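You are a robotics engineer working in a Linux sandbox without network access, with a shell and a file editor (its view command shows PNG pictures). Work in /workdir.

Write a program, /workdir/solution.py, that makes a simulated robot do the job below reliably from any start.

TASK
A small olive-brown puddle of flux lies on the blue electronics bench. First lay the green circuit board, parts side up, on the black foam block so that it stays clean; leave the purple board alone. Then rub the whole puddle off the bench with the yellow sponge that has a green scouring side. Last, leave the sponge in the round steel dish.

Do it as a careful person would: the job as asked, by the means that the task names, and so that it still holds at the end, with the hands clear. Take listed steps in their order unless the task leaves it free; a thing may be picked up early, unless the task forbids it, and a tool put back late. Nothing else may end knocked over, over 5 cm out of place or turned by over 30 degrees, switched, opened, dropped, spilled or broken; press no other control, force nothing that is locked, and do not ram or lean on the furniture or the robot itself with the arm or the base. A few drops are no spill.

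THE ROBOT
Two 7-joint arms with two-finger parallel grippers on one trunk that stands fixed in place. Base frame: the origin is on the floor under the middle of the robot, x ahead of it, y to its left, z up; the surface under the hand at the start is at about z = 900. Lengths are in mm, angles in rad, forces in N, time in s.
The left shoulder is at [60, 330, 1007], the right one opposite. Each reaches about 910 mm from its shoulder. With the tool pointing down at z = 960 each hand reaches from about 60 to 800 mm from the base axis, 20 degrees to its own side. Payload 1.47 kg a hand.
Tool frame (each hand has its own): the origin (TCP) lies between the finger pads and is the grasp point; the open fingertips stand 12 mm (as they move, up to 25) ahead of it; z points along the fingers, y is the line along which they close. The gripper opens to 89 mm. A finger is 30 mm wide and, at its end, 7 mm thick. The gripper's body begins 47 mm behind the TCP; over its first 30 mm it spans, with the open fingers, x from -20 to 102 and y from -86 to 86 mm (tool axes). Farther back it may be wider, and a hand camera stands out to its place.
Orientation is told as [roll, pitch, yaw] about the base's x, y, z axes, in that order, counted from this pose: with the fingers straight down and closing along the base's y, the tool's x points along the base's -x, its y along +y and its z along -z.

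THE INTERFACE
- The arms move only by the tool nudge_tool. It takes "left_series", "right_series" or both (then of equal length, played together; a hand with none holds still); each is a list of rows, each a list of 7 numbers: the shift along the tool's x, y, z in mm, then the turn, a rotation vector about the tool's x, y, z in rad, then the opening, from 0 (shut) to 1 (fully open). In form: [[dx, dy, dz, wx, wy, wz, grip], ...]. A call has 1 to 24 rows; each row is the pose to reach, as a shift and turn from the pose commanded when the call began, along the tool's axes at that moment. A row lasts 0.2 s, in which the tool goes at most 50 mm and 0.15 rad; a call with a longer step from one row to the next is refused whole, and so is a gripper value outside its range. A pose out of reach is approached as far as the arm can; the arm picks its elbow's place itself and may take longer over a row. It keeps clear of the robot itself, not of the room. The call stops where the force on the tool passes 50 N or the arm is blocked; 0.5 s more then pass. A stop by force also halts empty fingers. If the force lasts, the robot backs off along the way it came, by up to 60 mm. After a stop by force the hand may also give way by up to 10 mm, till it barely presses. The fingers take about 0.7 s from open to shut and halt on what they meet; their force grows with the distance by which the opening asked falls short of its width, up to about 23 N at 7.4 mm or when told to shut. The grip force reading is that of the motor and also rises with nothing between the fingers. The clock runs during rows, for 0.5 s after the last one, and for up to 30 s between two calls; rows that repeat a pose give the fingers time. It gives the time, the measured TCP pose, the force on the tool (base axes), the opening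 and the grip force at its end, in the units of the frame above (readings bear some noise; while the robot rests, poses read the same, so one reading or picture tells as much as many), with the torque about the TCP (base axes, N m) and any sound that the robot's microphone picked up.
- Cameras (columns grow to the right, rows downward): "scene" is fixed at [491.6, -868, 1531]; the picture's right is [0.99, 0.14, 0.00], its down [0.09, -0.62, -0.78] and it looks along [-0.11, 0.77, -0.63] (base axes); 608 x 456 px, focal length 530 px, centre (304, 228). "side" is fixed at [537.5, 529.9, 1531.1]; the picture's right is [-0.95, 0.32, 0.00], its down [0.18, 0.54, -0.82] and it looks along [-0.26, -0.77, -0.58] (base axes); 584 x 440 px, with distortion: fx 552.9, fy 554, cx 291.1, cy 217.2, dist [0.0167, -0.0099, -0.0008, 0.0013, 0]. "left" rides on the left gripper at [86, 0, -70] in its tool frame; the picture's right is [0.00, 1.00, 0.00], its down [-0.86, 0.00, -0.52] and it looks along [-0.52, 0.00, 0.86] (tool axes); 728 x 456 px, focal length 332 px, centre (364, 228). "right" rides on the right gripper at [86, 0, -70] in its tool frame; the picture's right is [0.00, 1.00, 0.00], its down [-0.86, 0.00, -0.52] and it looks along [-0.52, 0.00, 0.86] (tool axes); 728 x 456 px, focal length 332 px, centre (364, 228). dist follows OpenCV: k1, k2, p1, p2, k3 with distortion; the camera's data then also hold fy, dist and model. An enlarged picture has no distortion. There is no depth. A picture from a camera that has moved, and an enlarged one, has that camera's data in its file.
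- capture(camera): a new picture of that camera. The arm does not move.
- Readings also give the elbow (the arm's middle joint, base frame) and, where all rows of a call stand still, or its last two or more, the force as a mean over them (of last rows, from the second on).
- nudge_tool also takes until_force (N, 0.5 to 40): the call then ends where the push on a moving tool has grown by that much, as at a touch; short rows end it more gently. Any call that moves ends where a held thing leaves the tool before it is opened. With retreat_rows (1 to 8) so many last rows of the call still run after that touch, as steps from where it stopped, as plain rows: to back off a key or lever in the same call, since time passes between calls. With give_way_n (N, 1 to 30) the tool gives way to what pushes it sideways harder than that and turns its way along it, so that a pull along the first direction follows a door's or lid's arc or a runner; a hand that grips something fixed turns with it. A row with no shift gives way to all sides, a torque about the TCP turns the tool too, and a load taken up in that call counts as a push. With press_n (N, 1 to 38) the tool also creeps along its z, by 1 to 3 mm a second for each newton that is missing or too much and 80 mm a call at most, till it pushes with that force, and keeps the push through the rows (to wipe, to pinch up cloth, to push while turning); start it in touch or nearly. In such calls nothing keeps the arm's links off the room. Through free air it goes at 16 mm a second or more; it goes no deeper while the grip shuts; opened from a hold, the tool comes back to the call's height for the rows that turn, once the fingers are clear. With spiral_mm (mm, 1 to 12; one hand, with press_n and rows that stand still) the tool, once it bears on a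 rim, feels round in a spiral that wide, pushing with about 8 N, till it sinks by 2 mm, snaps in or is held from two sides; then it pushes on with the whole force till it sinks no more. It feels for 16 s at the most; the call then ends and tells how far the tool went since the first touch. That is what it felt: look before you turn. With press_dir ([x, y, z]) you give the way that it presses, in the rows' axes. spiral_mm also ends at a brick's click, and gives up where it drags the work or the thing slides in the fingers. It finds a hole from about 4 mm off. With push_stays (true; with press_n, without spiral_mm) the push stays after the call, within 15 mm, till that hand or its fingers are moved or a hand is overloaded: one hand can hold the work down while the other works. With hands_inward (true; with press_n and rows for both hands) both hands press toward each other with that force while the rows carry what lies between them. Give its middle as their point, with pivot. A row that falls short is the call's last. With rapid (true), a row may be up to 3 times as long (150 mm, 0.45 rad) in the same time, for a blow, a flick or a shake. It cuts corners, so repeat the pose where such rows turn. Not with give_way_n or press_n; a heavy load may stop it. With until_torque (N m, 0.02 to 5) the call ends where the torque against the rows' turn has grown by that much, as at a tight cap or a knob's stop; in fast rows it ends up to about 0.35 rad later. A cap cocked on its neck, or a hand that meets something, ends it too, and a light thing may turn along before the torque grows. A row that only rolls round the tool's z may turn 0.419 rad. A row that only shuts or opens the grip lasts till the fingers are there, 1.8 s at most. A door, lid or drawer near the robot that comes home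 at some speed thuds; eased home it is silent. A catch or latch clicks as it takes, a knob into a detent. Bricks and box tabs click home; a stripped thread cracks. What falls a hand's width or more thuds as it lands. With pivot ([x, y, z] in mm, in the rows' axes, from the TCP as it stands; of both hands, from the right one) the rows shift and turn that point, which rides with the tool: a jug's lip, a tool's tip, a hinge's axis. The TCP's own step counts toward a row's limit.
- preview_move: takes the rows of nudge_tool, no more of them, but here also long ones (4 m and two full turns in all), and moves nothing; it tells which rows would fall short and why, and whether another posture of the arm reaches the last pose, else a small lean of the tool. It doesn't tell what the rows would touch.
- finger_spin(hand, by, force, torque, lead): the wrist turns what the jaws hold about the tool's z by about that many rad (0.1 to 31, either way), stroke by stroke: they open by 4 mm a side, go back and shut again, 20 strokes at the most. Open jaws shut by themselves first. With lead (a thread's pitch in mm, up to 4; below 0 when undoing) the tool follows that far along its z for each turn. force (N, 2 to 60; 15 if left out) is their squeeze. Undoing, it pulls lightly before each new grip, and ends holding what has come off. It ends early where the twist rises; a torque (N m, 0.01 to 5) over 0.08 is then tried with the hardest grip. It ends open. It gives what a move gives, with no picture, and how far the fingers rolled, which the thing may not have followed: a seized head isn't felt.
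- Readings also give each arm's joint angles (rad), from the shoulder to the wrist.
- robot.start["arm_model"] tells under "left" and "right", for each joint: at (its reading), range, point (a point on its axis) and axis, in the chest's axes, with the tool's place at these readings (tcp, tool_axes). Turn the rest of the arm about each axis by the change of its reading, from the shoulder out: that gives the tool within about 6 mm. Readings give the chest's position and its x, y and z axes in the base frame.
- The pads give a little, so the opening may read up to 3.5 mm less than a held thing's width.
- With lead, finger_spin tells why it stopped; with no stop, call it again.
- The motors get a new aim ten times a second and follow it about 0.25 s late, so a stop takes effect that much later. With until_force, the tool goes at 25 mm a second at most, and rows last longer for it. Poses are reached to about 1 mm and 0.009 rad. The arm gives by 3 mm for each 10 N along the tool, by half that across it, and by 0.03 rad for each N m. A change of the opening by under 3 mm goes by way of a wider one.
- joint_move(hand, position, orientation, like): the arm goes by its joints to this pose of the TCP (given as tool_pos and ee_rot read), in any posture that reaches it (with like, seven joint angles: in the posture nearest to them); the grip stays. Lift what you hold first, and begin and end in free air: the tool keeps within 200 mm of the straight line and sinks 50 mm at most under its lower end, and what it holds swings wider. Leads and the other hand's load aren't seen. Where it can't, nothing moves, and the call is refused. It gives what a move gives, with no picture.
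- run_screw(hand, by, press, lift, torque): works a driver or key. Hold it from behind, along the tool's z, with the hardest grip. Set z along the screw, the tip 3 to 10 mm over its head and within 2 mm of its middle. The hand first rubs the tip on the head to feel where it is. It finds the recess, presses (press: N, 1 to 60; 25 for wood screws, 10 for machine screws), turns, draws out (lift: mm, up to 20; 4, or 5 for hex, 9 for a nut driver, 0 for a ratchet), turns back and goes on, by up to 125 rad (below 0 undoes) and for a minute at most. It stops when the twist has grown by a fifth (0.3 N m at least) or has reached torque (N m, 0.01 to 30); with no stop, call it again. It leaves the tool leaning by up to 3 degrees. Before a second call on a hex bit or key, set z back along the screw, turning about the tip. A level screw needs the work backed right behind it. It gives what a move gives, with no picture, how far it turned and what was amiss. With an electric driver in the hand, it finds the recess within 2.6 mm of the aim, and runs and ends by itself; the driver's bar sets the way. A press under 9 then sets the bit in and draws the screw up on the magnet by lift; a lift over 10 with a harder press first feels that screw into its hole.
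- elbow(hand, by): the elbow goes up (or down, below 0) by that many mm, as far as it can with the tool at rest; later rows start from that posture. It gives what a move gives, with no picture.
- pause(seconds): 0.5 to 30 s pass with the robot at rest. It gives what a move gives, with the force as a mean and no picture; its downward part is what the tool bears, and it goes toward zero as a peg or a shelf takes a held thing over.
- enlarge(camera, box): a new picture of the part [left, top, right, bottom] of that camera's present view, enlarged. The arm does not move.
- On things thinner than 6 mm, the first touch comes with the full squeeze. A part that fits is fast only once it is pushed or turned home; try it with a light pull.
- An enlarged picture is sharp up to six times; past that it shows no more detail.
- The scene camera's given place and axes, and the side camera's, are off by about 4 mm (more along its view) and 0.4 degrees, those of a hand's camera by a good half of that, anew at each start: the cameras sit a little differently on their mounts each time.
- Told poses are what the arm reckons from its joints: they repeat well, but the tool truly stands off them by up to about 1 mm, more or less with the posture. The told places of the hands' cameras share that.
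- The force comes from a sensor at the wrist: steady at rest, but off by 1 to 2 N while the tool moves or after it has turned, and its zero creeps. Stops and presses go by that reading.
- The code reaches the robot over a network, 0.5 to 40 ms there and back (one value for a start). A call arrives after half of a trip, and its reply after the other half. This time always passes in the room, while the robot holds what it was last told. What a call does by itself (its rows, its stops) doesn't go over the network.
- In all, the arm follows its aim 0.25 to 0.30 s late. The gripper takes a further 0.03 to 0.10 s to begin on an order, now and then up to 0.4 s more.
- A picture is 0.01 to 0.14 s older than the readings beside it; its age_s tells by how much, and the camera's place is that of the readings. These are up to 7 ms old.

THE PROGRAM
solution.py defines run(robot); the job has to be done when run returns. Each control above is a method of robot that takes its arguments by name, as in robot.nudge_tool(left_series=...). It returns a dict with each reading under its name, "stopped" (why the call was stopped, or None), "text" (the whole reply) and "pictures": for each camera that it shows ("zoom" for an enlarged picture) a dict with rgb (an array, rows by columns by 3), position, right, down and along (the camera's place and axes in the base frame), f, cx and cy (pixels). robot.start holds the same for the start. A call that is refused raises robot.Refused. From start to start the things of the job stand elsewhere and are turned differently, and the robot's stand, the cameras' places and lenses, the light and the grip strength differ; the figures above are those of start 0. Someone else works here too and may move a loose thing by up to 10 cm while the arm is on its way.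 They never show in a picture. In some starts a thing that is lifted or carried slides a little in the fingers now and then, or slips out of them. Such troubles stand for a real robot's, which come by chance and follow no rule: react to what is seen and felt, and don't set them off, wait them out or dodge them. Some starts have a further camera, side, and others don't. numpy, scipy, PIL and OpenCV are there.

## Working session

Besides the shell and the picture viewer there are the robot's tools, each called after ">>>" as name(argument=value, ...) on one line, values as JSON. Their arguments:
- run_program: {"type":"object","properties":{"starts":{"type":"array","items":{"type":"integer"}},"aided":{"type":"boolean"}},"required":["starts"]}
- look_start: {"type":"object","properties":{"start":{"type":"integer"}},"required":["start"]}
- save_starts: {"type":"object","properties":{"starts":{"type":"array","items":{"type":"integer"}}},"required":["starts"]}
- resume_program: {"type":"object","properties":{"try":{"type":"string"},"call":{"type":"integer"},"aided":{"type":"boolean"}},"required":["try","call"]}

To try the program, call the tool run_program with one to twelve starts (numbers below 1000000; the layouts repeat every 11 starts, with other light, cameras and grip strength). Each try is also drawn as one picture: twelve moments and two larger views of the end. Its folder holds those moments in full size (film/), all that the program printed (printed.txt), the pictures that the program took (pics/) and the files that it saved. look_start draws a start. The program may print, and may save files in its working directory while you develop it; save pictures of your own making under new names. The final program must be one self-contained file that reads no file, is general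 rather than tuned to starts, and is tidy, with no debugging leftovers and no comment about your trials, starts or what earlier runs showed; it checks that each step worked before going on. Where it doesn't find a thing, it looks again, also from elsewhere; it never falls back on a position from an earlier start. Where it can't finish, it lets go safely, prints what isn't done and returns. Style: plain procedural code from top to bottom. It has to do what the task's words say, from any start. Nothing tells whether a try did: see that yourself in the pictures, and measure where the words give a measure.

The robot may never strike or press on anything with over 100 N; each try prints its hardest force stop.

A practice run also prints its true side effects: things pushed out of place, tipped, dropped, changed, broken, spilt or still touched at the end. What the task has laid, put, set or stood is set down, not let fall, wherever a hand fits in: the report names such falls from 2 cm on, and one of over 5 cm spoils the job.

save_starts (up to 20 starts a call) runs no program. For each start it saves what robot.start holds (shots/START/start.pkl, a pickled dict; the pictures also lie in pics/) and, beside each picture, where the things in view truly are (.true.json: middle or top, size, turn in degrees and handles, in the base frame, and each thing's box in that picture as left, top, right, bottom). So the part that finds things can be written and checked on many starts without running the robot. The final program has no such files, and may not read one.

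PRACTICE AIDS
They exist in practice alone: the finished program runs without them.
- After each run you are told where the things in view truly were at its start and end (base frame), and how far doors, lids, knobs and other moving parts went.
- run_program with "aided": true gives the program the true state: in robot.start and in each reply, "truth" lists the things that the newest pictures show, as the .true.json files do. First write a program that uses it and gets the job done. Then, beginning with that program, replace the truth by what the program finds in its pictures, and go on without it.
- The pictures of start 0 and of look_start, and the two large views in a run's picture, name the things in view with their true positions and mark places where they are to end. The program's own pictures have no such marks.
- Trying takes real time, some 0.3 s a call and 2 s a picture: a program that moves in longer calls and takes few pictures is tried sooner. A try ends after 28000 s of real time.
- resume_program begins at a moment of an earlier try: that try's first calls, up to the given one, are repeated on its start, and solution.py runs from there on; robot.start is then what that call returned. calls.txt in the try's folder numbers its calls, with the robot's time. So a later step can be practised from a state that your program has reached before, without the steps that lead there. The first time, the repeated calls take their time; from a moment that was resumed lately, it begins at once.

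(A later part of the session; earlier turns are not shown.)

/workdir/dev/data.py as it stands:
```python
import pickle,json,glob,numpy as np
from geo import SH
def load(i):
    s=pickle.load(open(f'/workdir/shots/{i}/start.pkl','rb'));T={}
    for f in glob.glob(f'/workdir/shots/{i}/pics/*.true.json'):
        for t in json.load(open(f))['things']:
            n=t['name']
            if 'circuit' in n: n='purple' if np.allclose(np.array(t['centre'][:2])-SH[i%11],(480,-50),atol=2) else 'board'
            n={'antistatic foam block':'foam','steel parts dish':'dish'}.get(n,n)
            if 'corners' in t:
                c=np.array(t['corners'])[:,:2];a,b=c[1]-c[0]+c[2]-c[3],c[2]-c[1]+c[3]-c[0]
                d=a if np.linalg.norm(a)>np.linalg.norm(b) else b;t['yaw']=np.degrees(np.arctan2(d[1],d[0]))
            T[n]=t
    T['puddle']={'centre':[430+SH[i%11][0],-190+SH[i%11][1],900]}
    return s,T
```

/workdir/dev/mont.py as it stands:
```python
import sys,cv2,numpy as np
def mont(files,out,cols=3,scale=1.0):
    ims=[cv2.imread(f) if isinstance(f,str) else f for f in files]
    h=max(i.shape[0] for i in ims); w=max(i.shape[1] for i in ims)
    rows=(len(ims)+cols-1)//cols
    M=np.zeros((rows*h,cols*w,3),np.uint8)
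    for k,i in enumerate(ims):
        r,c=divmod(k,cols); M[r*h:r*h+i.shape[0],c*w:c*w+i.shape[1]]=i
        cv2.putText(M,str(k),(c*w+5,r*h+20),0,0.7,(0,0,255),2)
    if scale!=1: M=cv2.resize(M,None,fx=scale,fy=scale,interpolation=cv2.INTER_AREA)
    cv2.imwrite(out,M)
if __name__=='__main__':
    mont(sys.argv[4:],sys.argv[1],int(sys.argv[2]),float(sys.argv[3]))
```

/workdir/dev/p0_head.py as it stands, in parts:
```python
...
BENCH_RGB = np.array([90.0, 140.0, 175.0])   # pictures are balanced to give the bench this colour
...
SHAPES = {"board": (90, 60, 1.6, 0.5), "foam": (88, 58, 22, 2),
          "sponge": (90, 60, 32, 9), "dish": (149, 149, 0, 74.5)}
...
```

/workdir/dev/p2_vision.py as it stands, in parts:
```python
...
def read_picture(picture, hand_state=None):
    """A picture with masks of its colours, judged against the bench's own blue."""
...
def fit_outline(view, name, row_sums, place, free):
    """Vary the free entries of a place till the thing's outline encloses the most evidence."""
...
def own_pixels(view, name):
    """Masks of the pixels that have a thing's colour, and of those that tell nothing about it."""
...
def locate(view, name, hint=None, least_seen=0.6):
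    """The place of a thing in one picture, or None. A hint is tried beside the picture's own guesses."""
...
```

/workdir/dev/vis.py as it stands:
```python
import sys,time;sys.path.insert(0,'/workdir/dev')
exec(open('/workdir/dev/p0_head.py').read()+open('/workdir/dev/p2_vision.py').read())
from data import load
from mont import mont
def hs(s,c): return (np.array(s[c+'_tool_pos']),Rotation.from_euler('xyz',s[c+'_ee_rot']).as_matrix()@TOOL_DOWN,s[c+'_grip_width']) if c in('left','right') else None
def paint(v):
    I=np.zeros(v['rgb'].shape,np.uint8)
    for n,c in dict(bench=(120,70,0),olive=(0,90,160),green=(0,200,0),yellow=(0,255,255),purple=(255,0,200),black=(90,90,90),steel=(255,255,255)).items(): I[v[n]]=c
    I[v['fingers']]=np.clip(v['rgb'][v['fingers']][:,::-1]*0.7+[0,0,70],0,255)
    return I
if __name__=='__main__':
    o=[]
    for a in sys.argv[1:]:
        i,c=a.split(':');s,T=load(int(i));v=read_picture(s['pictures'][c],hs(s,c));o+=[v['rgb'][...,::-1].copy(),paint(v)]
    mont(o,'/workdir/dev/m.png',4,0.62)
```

>>> run_program(starts=[0,1])

```text
start 0: the program ran to its end; ended at 151 s after 87 calls; force stops 0; side effects: none; picture: runs/007_start0/film.png
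truly, at the start (base frame, mm): unsoldered circuit board middle [342.0, -114.0, 909.0], turned -96.0 degrees; antistatic foam block middle [380.0, 80.0, 911.0]; sponge middle [484.0, -448.0, 916.0]; parts dish top [599.0, -29.0, 914.0], turned -93.0 degrees; reflow plate start key middle [465.0, 165.0, 955.0], slid to -0.0 (shut 0.0, open 4.0); unsoldered circuit board middle [480.0, -50.0, 909.0], turned 90.0 degrees; steel parts dish middle [599.0, -29.0, 921.0], turned -93.0 degrees; reflow plate lid middle [569.0, 250.0, 1020.0], turned to -0.0 degrees (shut 0.0, open 95.0); blue battery link shrink sleeve middle [372.0, -510.0, 909.0], slid to -0.0 (shut 0.0, open 40.0); crimped battery link middle [370.0, -550.0, 908.0], turned 87.0 degrees; hot air stand power switch middle [693.0, -280.0, 970.0], turned to 0.0 degrees (shut 0.0, open 90.0); hot air stand heat dial middle [693.0, -360.0, 975.0], turned to 0.0 degrees (shut 0.0, open 180.0)
truly, at the end (base frame, mm): unsoldered circuit board middle [381.0, 83.0, 930.0], turned -100.0 degrees; antistatic foam block middle [380.0, 80.0, 911.0]; sponge middle [596.0, -23.0, 930.0]; parts dish top [599.0, -29.0, 914.0], turned -93.0 degrees; unsoldered circuit board middle [480.0, -50.0, 909.0], turned 90.0 degrees; blue battery link shrink sleeve middle [372.0, -510.0, 909.0], slid to -0.0 (shut 0.0, open 40.0); hot air stand power switch middle [693.0, -280.0, 970.0], turned to 0.0 degrees (shut 0.0, open 90.0); hot air stand heat dial middle [693.0, -360.0, 975.0], turned to 0.0 degrees (shut 0.0, open 180.0); reflow plate lid middle [569.0, 250.0, 1020.0], turned to -0.0 degrees (shut 0.0, open 95.0); calculator middle [510.0, 520.0, 910.0], turned -100.0 degrees; crimped battery link middle [370.0,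 -550.0, 908.0], turned 87.0 degrees; reflow plate start key middle [465.0, 165.0, 955.0], slid to -0.0 (shut 0.0, open 4.0); steel parts dish middle [599.0, -29.0, 921.0], turned -93.0 degrees
truly, parts that move: reflow plate start key slides from 0 (shut) to 4 (open) mm: -0 at the start, -0 to -0 on the way, -0 at the end; reflow plate lid turns from 0 (shut) to 95 (open) degrees: -0 at the start, -0 to -0 on the way, -0 at the end; blue battery link shrink sleeve slides from 0 (shut) to 40 (open) mm: -0 at the start, -0 to -0 on the way, -0 at the end; hot air stand power switch turns from 0 (shut) to 90 (open) degrees: 0 at the start, 0 to 0 on the way, 0 at the end; hot air stand heat dial turns from 0 (shut) to 180 (open) degrees: 0 at the start, 0 to 0 on the way, 0 at the end; drivers drawer slides from 0 (shut) to 396 (open) mm: 0 at the start, 0 to 0 on the way, 0 at the end; lug crimper ram slides from 0 (shut) to 57 (open) mm: -0 at the start, -0 to -0 on the way, -0 at the end
 42.4 7.6 q7 1.915 
DEV picture 11
DEV locate sponge [428.88, -189.37, 21.26, 3.96, 0.0, 0.0] [(0.93, 0.89), (0.84, 0.14), (0.83, 0.16)]
DEV r 97.9 [429.0, -189.7, 941.3] -5.48 F [0.5, 0.5, -0.1] w 42.4 6.7 q7 1.908 3 
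DEV r 99.5 [429.6, -189.8, 938.2] -5.48 F [-0.3, 0.0, 1.6] w 42.4 8.2 q7 1.908 3 stopped in row 5 (right hand): the force on the tool changed by as much as 
DEV r 101.1 [429.6, -189.9, 935.6] -5.48 F [-0.2, -0.1, 3.7] w 42.9 8.6 q7 1.902 6.0 
DEV r 105.8 [399.0, -201.7, 933.0] -5.48 F [3.7, -2.4, 5.6] w 42.9 8.8 q7 1.887 6.0 
DEV r 110.6 [427.2, -186.6, 932.1] -5.48 F [-4.0, 2.1, 5.6] w 42.9 8.8 q7 1.911 6.0 
DEV r 115.1 [433.1, -157.0, 931.4] -5.48 F [-5.7, -1.4, 6.6] w 42.9 9.0 q7 1.988 6.0 
DEV r 119.7 [443.5, -214.9, 932.6] -5.48 F [3.4, 2.8, 5.3] w 42.9 9.1 q7 1.852 6.0 
DEV r 124.2 [428.5, -193.3, 931.7] -5.48 F [1.0, -2.8, 6.4] w 42.9 9.4 q7 1.906 6.0 
DEV r 126.3 [428.0, -192.7, 991.7] -5.48 F [-0.1, 0.0, 0.1] w 42.4 7.6 q7 1.932 
DEV r 127.7 [457.8, -160.0, 991.4] -5.48 F [-0.2, -0.1, -0.2] w 42.4 7.2 q7 2.005 
DEV picture 12
DEV warmth [0.033 0.053 0.059 0.062]
DEV r 129.1 [492.3, -125.7, 991.6] -5.48 F [0.2, -0.7, -0.2] w 42.4 7.3 q7 2.087 
DEV picture 13
DEV warmth [0.022 0.036 0.041 0.043]
DEV r 131.0 [569.4, -125.2, 991.1] -5.4 F [-0.3, -0.4, -0.5] w 42.4 7.9 q7 2.051 
DEV r 133.1 [594.5, -26.5, 990.7] -5.28 F [-0.2, -0.4, -0.3] w 42.4 7.8 q7 2.175 
DEV picture 14
DEV locate sponge [592.69, -30.08, 53.5, -5.35, 0.0, 0.0] [(0.81, 0.87)]
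DEV locate dish [596.67, -29.94, 42.0, 0.0, 0.0, 0.0] [(0.75, 0.41), (0.5, 0.69)]
DEV r 136.3 [593.6, -26.5, 950.8] -5.28 F [0.2, 0.4, 1.5] w 42.4 8.0 q7 2.14 3 stopped in row 12 (right hand): the force on the tool changed by as much as
DEV r 137.9 [593.6, -26.5, 950.9] -5.28 F [0.2, 0.2, 0.0] w 73.6 0.1 q7 2.14 
DEV r 139.8 [594.8, -27.7, 1040.1] -5.28 F [0.1, 0.1, -0.1] w 73.6 0.1 q7 2.224 
DEV r 141.2 [592.9, -26.1, 1070.2] -5.28 F [0.0, 0.9, 0.0] w 73.6 0.0 q7 2.264 
DEV picture 15
DEV locate sponge [590.84, -27.9, 33.7, -5.24, 0.0, 0.0] [(0.82, 1.02), (0.82, 1.01), (0.0, 0.28)]
DEV r 143.9 [330.2, -26.6, 1180.4] -5.28 F [-0.2, 0.4, 0.1] w 88.4 0.0 q7 2.293 
DEV r 145.4 [330.1, -26.1, 1180.3] -3.58 F [0.4, 0.3, -0.5] w 88.4 0.0 q7 0.85 
DEV r 147.0 [330.4, -26.1, 1179.9] -1.89 F [0.1, 0.3, 0.1] w 88.4 0.1 q7 -0.709 
DEV r 148.6 [330.6, -25.7, 1179.8] -0.2 F [0.2, 0.3, -0.2] w 88.4 0.0 q7 -2.395 
DEV r 150.8 [379.5, -250.5, 1179.5] -0.2 F [-0.2, 0.7, -0.1] w 88.4 0.1 q7 -2.955 
DEV picture 16

start 1: the program ran to its end; ended at 175 s after 101 calls; force stops 0; side effects: none; picture: runs/007_start1/film.png
truly, at the start (base frame, mm): unsoldered circuit board middle [312.0, -107.0, 909.0], turned -147.0 degrees; antistatic foam block middle [330.0, 30.0, 911.0]; sponge middle [445.0, -486.0, 916.0]; parts dish top [571.0, -14.0, 914.0], turned -70.0 degrees; reflow plate start key middle [415.0, 115.0, 955.0], slid to -0.0 (shut 0.0, open 4.0); unsoldered circuit board middle [430.0, -100.0, 909.0], turned 90.0 degrees; reflow plate lid middle [519.0, 200.0, 1020.0], turned to -0.0 degrees (shut 0.0, open 95.0); steel parts dish middle [571.0, -14.0, 921.0], turned -70.0 degrees; blue battery link shrink sleeve middle [322.0, -560.0, 909.0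], slid to -0.0 (shut 0.0, open 40.0); crimped battery link middle [320.0, -600.0, 908.0], turned 87.0 degrees; hot air stand heat dial middle [643.0, -410.0, 975.0], turned to 0.0 degrees (shut 0.0, open 180.0); hot air stand power switch middle [643.0, -330.0, 970.0], turned to 0.0 degrees (shut 0.0, open 90.0); strip fuse middle [745.0, 32.0, 908.0], turned 179.0 degrees; bin of fuses middle [770.0, 0.0, 937.0], turned -90.0 degrees; pliers middle [602.0, -723.0, 908.0], turned 160.0 degrees; bin of relays middle [770.0, -120.0, 937.0], turned -90.0 degrees
truly, at the end (base frame, mm): unsoldered circuit board middle [340.0, 41.0, 931.0], turned 68.0 degrees; antistatic foam block middle [339.0, 43.0, 911.0]; sponge middle [572.0, -15.0, 930.0]; parts dish top [571.0, -14.0, 914.0], turned -70.0 degrees; unsoldered circuit board middle [430.0, -100.0, 909.0], turned 90.0 degrees; hot air stand power switch middle [643.0, -330.0, 970.0], turned to 0.0 degrees (shut 0.0, open 90.0); calculator middle [460.0, 470.0, 910.0], turned -100.0 degrees; hot air stand heat dial middle [643.0, -410.0, 975.0], turned to 0.0 degrees (shut 0.0, open 180.0); reflow plate lid middle [519.0, 200.0, 1020.0], turned to -0.0 degrees (shut 0.0, open 95.0); label printer print key middle [510.0, 680.0, 1035.0], slid to -0.0 (shut 0.0, open 4.0); steel parts dish middle [571.0, -14.0, 921.0], turned -70.0 degrees; blue battery link shrink sleeve middle [322.0, -560.0, 909.0], slid to -0.0 (shut 0.0, open 40.0); reflow plate start key middle [415.0, 115.0, 955.0], slid to -0.0 (shut 0.0, open 4.0); crimped battery link middle [320.0, -600.0, 908.0], turned 87.0 degrees
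truly, parts that move: reflow plate start key slides from 0 (shut) to 4 (open) mm: -0 at the start, -0 to -0 on the way, -0 at the end; reflow plate lid turns from 0 (shut) to 95 (open) degrees: -0 at the start, -0 to -0 on the way, -0 at the end; blue battery link shrink sleeve slides from 0 (shut) to 40 (open) mm: -0 at the start, -0 to -0 on the way, -0 at the end; hot air stand heat dial turns from 0 (shut) to 180 (open) degrees: 0 at the start, 0 to 0 on the way, 0 at the end; hot air stand power switch turns from 0 (shut) to 90 (open) degrees: 0 at the start, 0 to 0 on the way, 0 at the end; label printer print key slides from 0 (shut) to 4 (open) mm: -0 at the start, -0 to -0 on the way, -0 at the end; drivers drawer slides from 0 (shut) to 396 (open) mm: 0 at the start, 0 to 0 on the way, 0 at the end; lug crimper ram slides from 0 (shut) to 57 (open) mm: -0 at the start, -0 to -0 on the way, -0 at the end
, 0.0, 8.0], [55.0, 7.0, -16.0], [48.0, 0.0, 16.0]]
DEV r 117.1 [444.7, -484.2, 961.9] -1.28 F [-0.5, 0.1, 0.2] w 77.9 0.0 q7 -2.227 
DEV r 119.3 [443.0, -485.2, 930.9] -1.27 F [-0.1, -0.1, -0.2] w 77.9 0.1 q7 -2.241 4 
DEV r 120.9 [444.2, -485.9, 933.9] -1.27 F [-0.1, 0.9, 4.5] w 42.8 9.2 q7 -2.243 
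DEV r 122.5 [443.4, -484.8, 961.9] -1.27 F [0.2, 0.0, 0.0] w 42.8 8.4 q7 -2.238 
DEV r 125.7 [383.6, -240.1, 961.0] -0.2 F [-0.8, 0.3, 0.2] w 42.2 7.6 q7 -2.731 
DEV picture 14
DEV locate sponge [381.25, -240.92, 26.11, 2.98, 0.0, 0.0] [(0.93, 0.88), (0.89, 0.89)]
DEV r 127.9 [384.2, -241.0, 940.6] -0.2 F [-0.3, 0.0, -0.2] w 42.2 7.7 q7 -2.726 3 
DEV r 129.6 [384.3, -240.1, 936.6] -0.2 F [0.2, -0.3, 1.7] w 42.5 7.9 q7 -2.724 3 stopped in row 6 (right hand): the force on the tool changed by as much as 
DEV r 131.2 [384.7, -240.4, 933.9] -0.2 F [0.0, -0.1, 4.5] w 42.8 9.0 q7 -2.726 6.0 
DEV r 136.0 [359.0, -220.6, 930.6] -0.2 F [-0.4, -5.3, 6.7] w 42.8 9.2 q7 -2.646 6.0 
DEV r 140.8 [385.6, -235.9, 931.7] -0.2 F [0.2, 4.2, 5.5] w 42.8 9.1 q7 -2.693 6.0 
DEV r 145.4 [415.1, -223.1, 930.6] -0.2 F [-4.4, 3.3, 6.7] w 42.8 9.4 q7 -2.672 6.0 
DEV r 149.9 [369.9, -265.5, 931.7] -0.2 F [4.1, -1.7, 5.3] w 42.8 8.9 q7 -2.728 6.0 
DEV r 154.5 [382.4, -240.5, 930.6] -0.2 F [-1.6, -3.0, 6.3] w 42.8 9.3 q7 -2.676 6.0 
DEV r 156.7 [382.2, -239.9, 991.5] -0.2 F [0.1, 0.0, -0.1] w 42.5 7.9 q7 -2.679 
DEV r 158.1 [424.7, -247.9, 991.5] -0.2 F [0.3, 0.1, -0.1] w 42.5 7.4 q7 -2.714 
DEV picture 15
DEV warmth [0.034 0.048 0.055 0.058]
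DEV r 159.7 [473.8, -257.6, 991.7] -0.2 F [-0.1, -0.1, -0.4] w 42.5 7.9 q7 -2.759 
DEV picture 16
DEV warmth [0.027 0.056 0.062 0.064]
DEV r 163.0 [571.2, -14.9, 992.4] 0.0 F [0.0, 0.1, 0.0] w 42.5 7.8 q7 -2.559 
DEV picture 17
DEV locate sponge None [(0.69, 0.88), (0.0, 0.46), (0.0, 0.11)]
DEV locate dish [569.38, -15.79, 42.0, 0.0, 0.0, 0.0] [(0.86, 0.27), (0.0, 0.64)]
DEV r 166.6 [572.0, -15.2, 950.5] 0.0 F [0.0, 0.1, 1.1] w 42.5 8.2 q7 -2.553 3 stopped in row 13 (right hand): the force on the tool changed by as much as
DEV r 168.2 [571.8, -15.3, 950.2] 0.0 F [-0.1, 0.1, 0.2] w 74.5 0.0 q7 -2.553 
DEV r 170.2 [571.3, -15.0, 1039.3] 0.0 F [-0.1, 0.0, 0.0] w 74.5 0.1 q7 -2.552 
DEV r 171.6 [571.9, -14.6, 1071.1] 0.0 F [0.1, 0.1, 0.0] w 74.5 0.0 q7 -2.552 
DEV picture 18
DEV locate sponge [566.02, -17.26, 37.7, -0.01, 0.0, 0.0] [(0.79, 1.02), (0.78, 1.01)]
DEV r 174.6 [379.6, -251.2, 1179.3] -0.0 F [0.1, 0.0, -0.1] w 88.7 0.0 q7 -2.899 
DEV picture 19
```

```bash
cd /workdir; sed 's/^DEV //' runs/007_start1/printed.txt | sed -n 8,84p | cut -c1-150; cat > dev/rv.py <<'E'
import sys,pickle
from vis import *
d=sys.argv[1];o=[]
for n in sys.argv[2:]:
    p,h=pickle.load(open(f'/workdir/runs/{d}/v{int(n.rstrip("m")):02d}.pkl','rb'))
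    I=paint(read_picture(p,h)) if n.endswith('m') else p['rgb'][...,::-1].copy()
    cv2.putText(I,'pic '+n,(40,22),0,0.7,(0,255,255),2);o.append(I)
mont(o,'/workdir/dev/m.png',3 if len(o)!=4 else 2,0.66)
E
python3 dev/rv.py 007_start1 2 3 4 5 6 7 8 17 18
```

```text
picture 1
locate board [313.06, -108.97, 0.0, 0.58, 0.0, 0.0] [(0.98, 1.03), (0.98, 1.02), (0.0, 1.05)]
locate foam [331.05, 29.42, 0.0, 1.45, 0.0, 0.0] [(0.92, 1.03), (0.92, 1.02), (0.7, 0.3)]
locate sponge [447.65, -489.88, 0.0, 1.85, 0.0, 0.0] [(0.98, 1.02), (0.0, 1.02)]
locate dish [572.5, -15.49, 42.0, 0.0, 0.0, 0.0] [(0.83, 0.85), (0.0, 0.86)]
r 16.3 [312.8, -109.1, 1039.6] 0.57 F [-0.7, 0.3, 0.3] w 88.7 0.2 q7 -2.883 
r 17.9 [313.5, -109.3, 975.4] 0.58 F [-0.7, 0.5, 0.5] w 88.7 0.1 q7 -2.896 
picture 2
locate board [314.21, -107.14, 0.0, 0.57, 0.0, 0.0] [(0.96, 1.02), (0.96, 1.01), (0.89, 1.01)]
room [[0.0, 0.0, 0.0], [24.0, 0.0, -8.0], [24.0, 0.0, 8.0], [48.0, 0.0, -16.0], [48.0, 0.0, 16.0]]
r 19.8 [314.1, -107.3, 954.5] 0.57 F [-0.6, 0.4, 0.6] w 72.8 0.0 q7 -2.882 
r 21.9 [314.3, -106.9, 925.3] 0.57 F [0.1, -0.1, 0.0] w 72.8 0.1 q7 -2.883 4 
r 24.3 [314.2, -107.0, 917.7] 0.56 F [-0.4, -0.2, 0.6] w 72.8 0.8 q7 -2.883 3 stopped in row 9 (right hand): the force on the tool changed by as much 
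r 25.1 [314.4, -106.7, 918.7] 0.56 F [0.0, -0.1, -0.1] w 72.8 0.1 q7 -2.885 
r 26.4 [315.2, -107.1, 921.2] 0.56 F [0.7, -2.2, 4.5] w 59.8 25.1 q7 -2.883 
r 28.2 [314.6, -106.7, 959.6] 0.56 F [0.0, 0.1, -0.4] w 59.8 24.8 q7 -2.882 
r 31.2 [324.0, -33.4, 959.3] -0.65 F [1.2, 0.3, -0.6] w 50.0 0.0 q7 -1.649 stopped in row 13 (right hand): the held thing left the tool; the commanded
r 32.6 [323.8, -33.5, 959.6] -0.65 F [1.1, -0.4, -1.0] w 74.1 0.0 q7 -1.649 
r 34.6 [323.4, -33.8, 1040.1] -0.64 F [1.0, -0.5, -0.9] w 74.1 0.0 q7 -1.651 
r 36.0 [324.6, -33.2, 1070.1] -0.65 F [0.8, -0.4, -1.0] w 74.1 0.0 q7 -1.653 
picture 3
locate board [312.32, -39.58, 3.55, 2.58, 0.28, -0.19] [(0.98, 1.02), (0.98, 1.01), (0.97, 1.02)]
r 38.2 [311.7, -39.7, 980.5] -0.56 F [0.9, -0.4, -0.8] w 88.7 0.0 q7 -1.73 
picture 4
locate board [311.59, -39.3, 5.48, 2.58, 0.34, -0.2] [(0.99, 1.01), (0.98, 1.02)]
room [[314.0, 314.0, 0.0], [343.0, 319.0, -8.0], [332.0, 308.0, 8.0], [370.0, 322.0, -16.0], [352.0, 304.0, 16.0]]
r 40.0 [312.1, -39.5, 954.6] -0.56 F [0.9, -0.4, -0.9] w 72.8 0.0 q7 -1.723 
r 42.1 [312.5, -38.8, 935.9] -0.56 F [-0.1, -0.7, 2.3] w 73.1 0.2 q7 -1.723 4 stopped in row 8 (right hand): the force on the tool changed by as much 
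The board didn't come along; trying again.
r 43.3 [311.8, -38.6, 935.8] -0.56 F [0.1, -0.8, 2.2] w 74.5 0.5 q7 -1.723 
r 45.5 [311.0, -38.3, 1039.1] -0.56 F [0.1, -0.1, -0.1] w 74.5 0.1 q7 -1.724 
r 46.9 [312.3, -39.0, 1069.9] -0.56 F [-0.1, 0.0, -0.1] w 74.5 0.0 q7 -1.726 
picture 5
locate board [311.98, -38.86, 6.05, -0.57, 0.31, -0.18] [(0.98, 1.02), (0.98, 1.01), (0.0, 1.02)]
r 48.9 [312.2, -39.2, 985.5] -0.57 F [-0.1, 0.0, 0.3] w 88.7 0.1 q7 -1.717 
picture 6
locate board [311.66, -38.79, 5.52, 2.57, 0.35, -0.21] [(0.98, 1.01)]
room [[312.0, 312.0, 0.0], [341.0, 317.0, -8.0], [334.0, 310.0, 8.0], [369.0, 321.0, -16.0], [349.0, 301.0, 16.0]]
r 50.8 [311.0, -38.7, 954.9] -0.57 F [-0.1, -0.1, 0.1] w 72.8 0.0 q7 -1.716 
r 53.0 [312.9, -38.4, 935.1] -0.57 F [0.2, -0.5, 2.5] w 73.1 1.0 q7 -1.717 4 stopped in row 8 (right hand): the force on the tool changed by as much a
r 55.2 [313.4, -37.8, 930.9] -0.57 F [0.3, 0.0, 4.0] w 73.4 1.3 q7 -1.716 3 stopped in row 9 (right hand): the force on the tool changed by as much as
r 56.6 [313.0, -39.0, 931.7] -0.57 F [0.4, 0.0, 4.9] w 66.3 1.7 q7 -1.719 
r 59.2 [313.5, -38.1, 927.9] -0.58 F [1.1, 0.6, 5.3] w 66.6 1.3 q7 -1.714 4 stopped in row 10 (right hand): the force on the tool changed by as much a
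r 60.6 [314.3, -37.8, 930.7] -0.57 F [1.4, 0.7, 8.6] w 50.7 1.7 q7 -1.721 
The board didn't come along; trying again.
r 62.9 [314.8, -37.0, 934.3] -0.57 F [-0.5, -0.2, 2.2] w 74.8 0.9 q7 -1.724 
r 65.0 [313.1, -37.2, 1030.7] -0.57 F [0.0, 0.2, 0.0] w 74.5 0.0 q7 -1.714 
r 66.0 [313.0, -37.2, 1030.4] -0.57 F [0.1, 0.1, 0.0] w 74.5 0.2 q7 -1.714 
fell short [ 3.14800e+02 -3.70000e+01  1.04000e+03 -5.73018e-01  0.00000e+00
  0.00000e+00]
r 67.4 [314.4, -37.8, 1070.5] -0.57 F [0.0, 0.2, 0.0] w 74.5 0.1 q7 -1.723 
picture 7
locate board [309.87, -44.45, 7.28, 2.56, 0.28, -0.13] [(0.98, 1.02)]
r 69.5 [309.4, -44.0, 985.5] -0.58 F [0.2, 0.1, -0.1] w 88.7 0.1 q7 -1.723 
picture 8
locate board [310.37, -45.15, 6.2, 2.57, 0.23, -0.15] [(0.98, 1.02), (0.96, 1.02)]
room [[340.0, 340.0, 0.0], [368.0, 344.0, -8.0], [297.0, 273.0, 8.0], [396.0, 348.0, -16.0], [237.0, 189.0, 16.0]]
r 71.3 [324.1, -54.1, 955.1] -0.56 F [0.2, 0.2, 0.5] w 72.8 0.1 q7 -1.777 
r 73.5 [324.3, -53.5, 925.4] -0.57 F [0.1, -1.1, 2.5] w 73.1 0.5 q7 -1.759 4 
r 76.1 [324.5, -53.5, 918.9] -0.58 F [0.1, -1.3, 2.7] w 73.1 0.6 q7 -1.763 3 stopped in row 10 (right hand): the force on the tool changed by as much 
r 76.9 [323.8, -53.6, 920.4] -0.57 F [0.3, -1.6, 2.1] w 73.1 0.2 q7 -1.766 
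r 78.8 [324.4, -53.4, 921.8] -0.57 F [-0.5, -1.8, 4.8] w 58.1 27.5 q7 -1.766 
r 80.6 [324.1, -53.3, 959.2] -0.57 F [0.1, -0.2, -0.6] w 58.1 27.6 q7 -1.766 
r 83.4 [330.8, 29.0, 959.6] -1.69 F [0.8, -0.6, -1.0] w 58.1 27.1 q7 -0.538 
picture 9
locate board [329.98, 45.19, 40.47, 1.5, 0.01, -0.34] [(0.94, 0.98), (0.91, 0.97), (0.75, 0.92)]
locate foam [336.25, 43.08, 0.0, 1.25, 0.0, 0.0] [(0.95, 0.2), (0.0, 0.66)]
r 85.4 [332.9, 27.4, 959.0] -1.93 F [0.9, -0.6, -1.1] w 58.1 27.2 q7 -0.3 
picture 10
locate board [336.43, 43.84, 33.54, -1.87, 0.01, -0.36] [(0.88, 0.98), (0.86, 0.98), (0.78, 0.96)]
locate foam [335.66, 44.01, 0.0, 4.33, 0.0, 0.0] [(0.8, 0.25), (0.24, 0.56), (0.0, 0.8)]
r 87.6 [333.4, 27.8, 946.7] -1.93 F [-0.1, 0.2, -0.2] w 58.1 27.6 q7 -0.298 3 
r 89.7 [333.1, 27.7, 940.4] -1.94 F [-0.1, 0.0, 1.8] w 58.1 26.4 q7 -0.298 3 stopped in row 8 (right hand): the force on the tool changed by as much a
r 91.1 [332.7, 27.4, 940.0] -1.94 F [-0.1, 0.0, 0.0] w 74.5 0.0 q7 -0.298 
r 93.1 [332.6, 26.8, 1040.2] -1.94 F [0.2, -0.1, 0.0] w 74.5 0.0 q7 -0.3 
picture 11
locate board [337.73, 43.39, 29.8, 1.19, 0.0, 0.0] [(0.97, 1.02), (0.93, 1.02)]
```

View /workdir/dev/m.png

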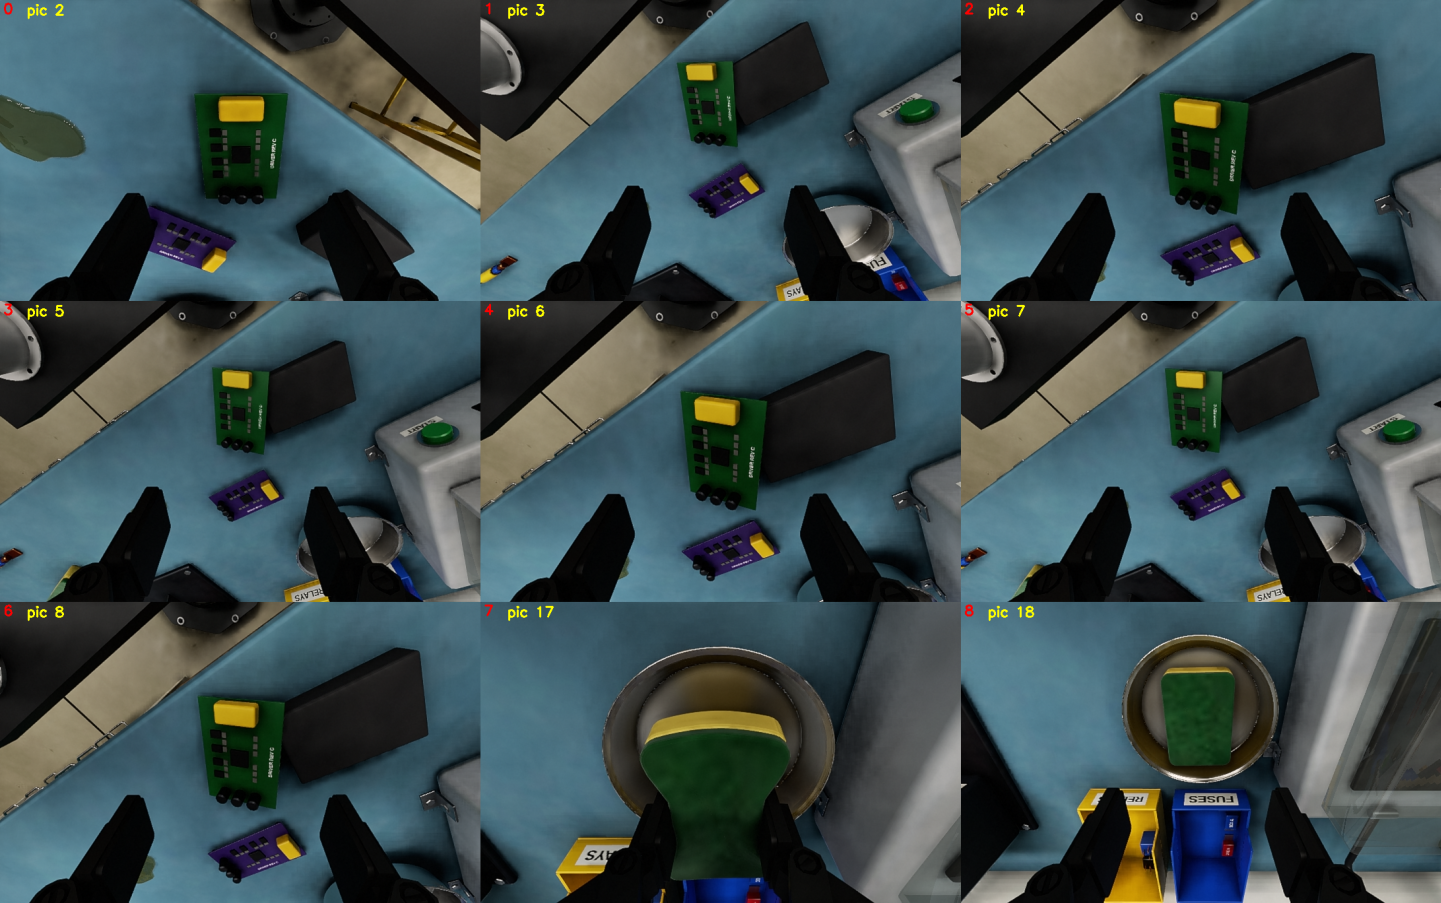

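```bash
cd /workdir; python3 dev/rv.py 007_start1 17m 18m 13 13m 10 10m; cd dev; python3 - <<'E'
import pickle
from vis import *
def V(d,n): return read_picture(*pickle.load(open(f'/workdir/runs/{d}/v{n:02d}.pkl','rb')))
def c(v,u,w):
    rgb=cv2.GaussianBlur(v['rgb'].astype(np.float32),(0,0),1);q=rgb[w,u]*BENCH_RGB/np.median(rgb[v['bench']],axis=0)+8
    return np.round([np.log(q[0]/q[1]),np.log(q[2]/q[1]),q[1]/148],2)
v=V('007_start1',17);print('yellow',c(v,355,178),'refl',c(v,355,140),c(v,355,90),'steel',c(v,215,210),c(v,500,200),'green',c(v,355,240),c(v,330,360))
v=V('007_start1',18);print('yellow',c(v,358,103),'refl',c(v,270,160),c(v,455,170),c(v,358,75),'steel',c(v,295,170),'green',c(v,355,170))
for d,ns in (('007_start1',(12,13)),('007_start0',(8,9,10))):
  for n in ns:
    v=V(d,n);p=locate(v,'sponge')
    if p is None: continue
    for dims in ((90,60,32,9),(90,60,32,5),(91,61,33,6)):
        SHAPES['sponge']=dims
        own,hid=own_pixels(v,'sponge');ev=np.where(own,1.,np.where(hid,0,-1.));rs=np.cumsum(np.pad(cv2.GaussianBlur(ev,(0,0),1),1),axis=1)
        q,g=fit_outline(v,'sponge',rs,p,[0,1,2,3]);q6,g6=fit_outline(v,'sponge',rs,q,[0,1,2,3,4,5]);print(d,n,dims,q.round(1),round(g/own.sum(),3),q6.round(2),round(g6/own.sum(),3))
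E
```

```text
yellow [ 0.15 -0.97  1.38] refl [ 0.19 -0.7   0.57] [ 0.14 -0.27  0.25] steel [ 0.02 -0.03  0.53] [-0.   -0.01  0.68] green [-1.14 -0.8   0.47] [-0.67 -0.47  0.4 ]
yellow [ 0.13 -0.96  1.25] refl [ 0.19 -0.75  0.18] [ 0.08 -0.27  0.36] [ 0.02 -0.07  0.86] steel [ 0.01 -0.02  0.88] green [-0.98 -0.7   0.65]
007_start1 12 (90, 60, 32, 9) [ 436.2 -486.1   15.3    1.9    0.     0. ] 0.407 [ 4.3637e+02 -4.8591e+02  1.2560e+01  1.8800e+00 -1.0000e-02 -5.0000e-02] 0.407
007_start1 12 (90, 60, 32, 5) [ 438.5 -486.6   12.2    1.9    0.     0. ] 0.407 [ 4.3848e+02 -4.8643e+02  1.0390e+01  1.8900e+00 -1.0000e-02 -3.0000e-02] 0.408
007_start1 12 (91, 61, 33, 6) [ 441.6 -487.3    7.3    1.9    0.     0. ] 0.408 [ 4.4180e+02 -4.8727e+02  5.4700e+00  1.8900e+00 -1.0000e-02 -3.0000e-02] 0.408
007_start1 13 (90, 60, 32, 9) [ 441.7 -482.7    9.2    1.9    0.     0. ] 0.876 [ 4.4177e+02 -4.8249e+02  6.5100e+00  1.8800e+00  5.0000e-02 -0.0000e+00] 0.883
007_start1 13 (90, 60, 32, 5) [ 441.8 -483.4    7.9    1.9    0.     0. ] 0.882 [ 4.4181e+02 -4.8318e+02  5.9600e+00  1.8800e+00  4.0000e-02  1.0000e-02] 0.887
007_start1 13 (91, 61, 33, 6) [ 442.  -484.1    5.     1.9    0.     0. ] 0.884 [ 4.4221e+02 -4.8456e+02  2.1600e+00  1.8800e+00  8.0000e-02  2.0000e-02] 0.892
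007_start0 9 (90, 60, 32, 9) [ 472.7 -445.2   13.     0.     0.     0. ] 0.387 [ 4.7339e+02 -4.4512e+02  1.0360e+01  3.0000e-02  5.0000e-02  1.0000e-02] 0.387
007_start0 9 (90, 60, 32, 5) [ 474.  -445.1   11.5    0.     0.     0. ] 0.386 [ 4.7464e+02 -4.4506e+02  8.4900e+00  3.0000e-02  6.0000e-02  1.0000e-02] 0.387
007_start0 9 (91, 61, 33, 6) [ 478.2 -445.4    5.8    0.     0.     0. ] 0.387 [ 4.7881e+02 -4.4533e+02  3.0700e+00  3.0000e-02  5.0000e-02  1.0000e-02] 0.387
007_start0 10 (90, 60, 32, 9) [ 479.8 -446.2    5.2    3.2    0.     0. ] 0.966 [ 4.8005e+02 -4.4598e+02  3.7400e+00  3.1700e+00  2.0000e-02  3.0000e-02] 0.967
007_start0 10 (90, 60, 32, 5) [ 480.6 -446.2    4.2    3.2    0.     0. ] 0.969 [ 4.8060e+02 -4.4606e+02  3.0300e+00  3.1700e+00  1.0000e-02  3.0000e-02] 0.972
007_start0 10 (91, 61, 33, 6) [ 481.6 -446.2    1.7    3.2    0.     0. ] 0.971 [ 4.8165e+02 -4.4606e+02  6.2000e-01  3.1700e+00  1.0000e-02  3.0000e-02] 0.972
```

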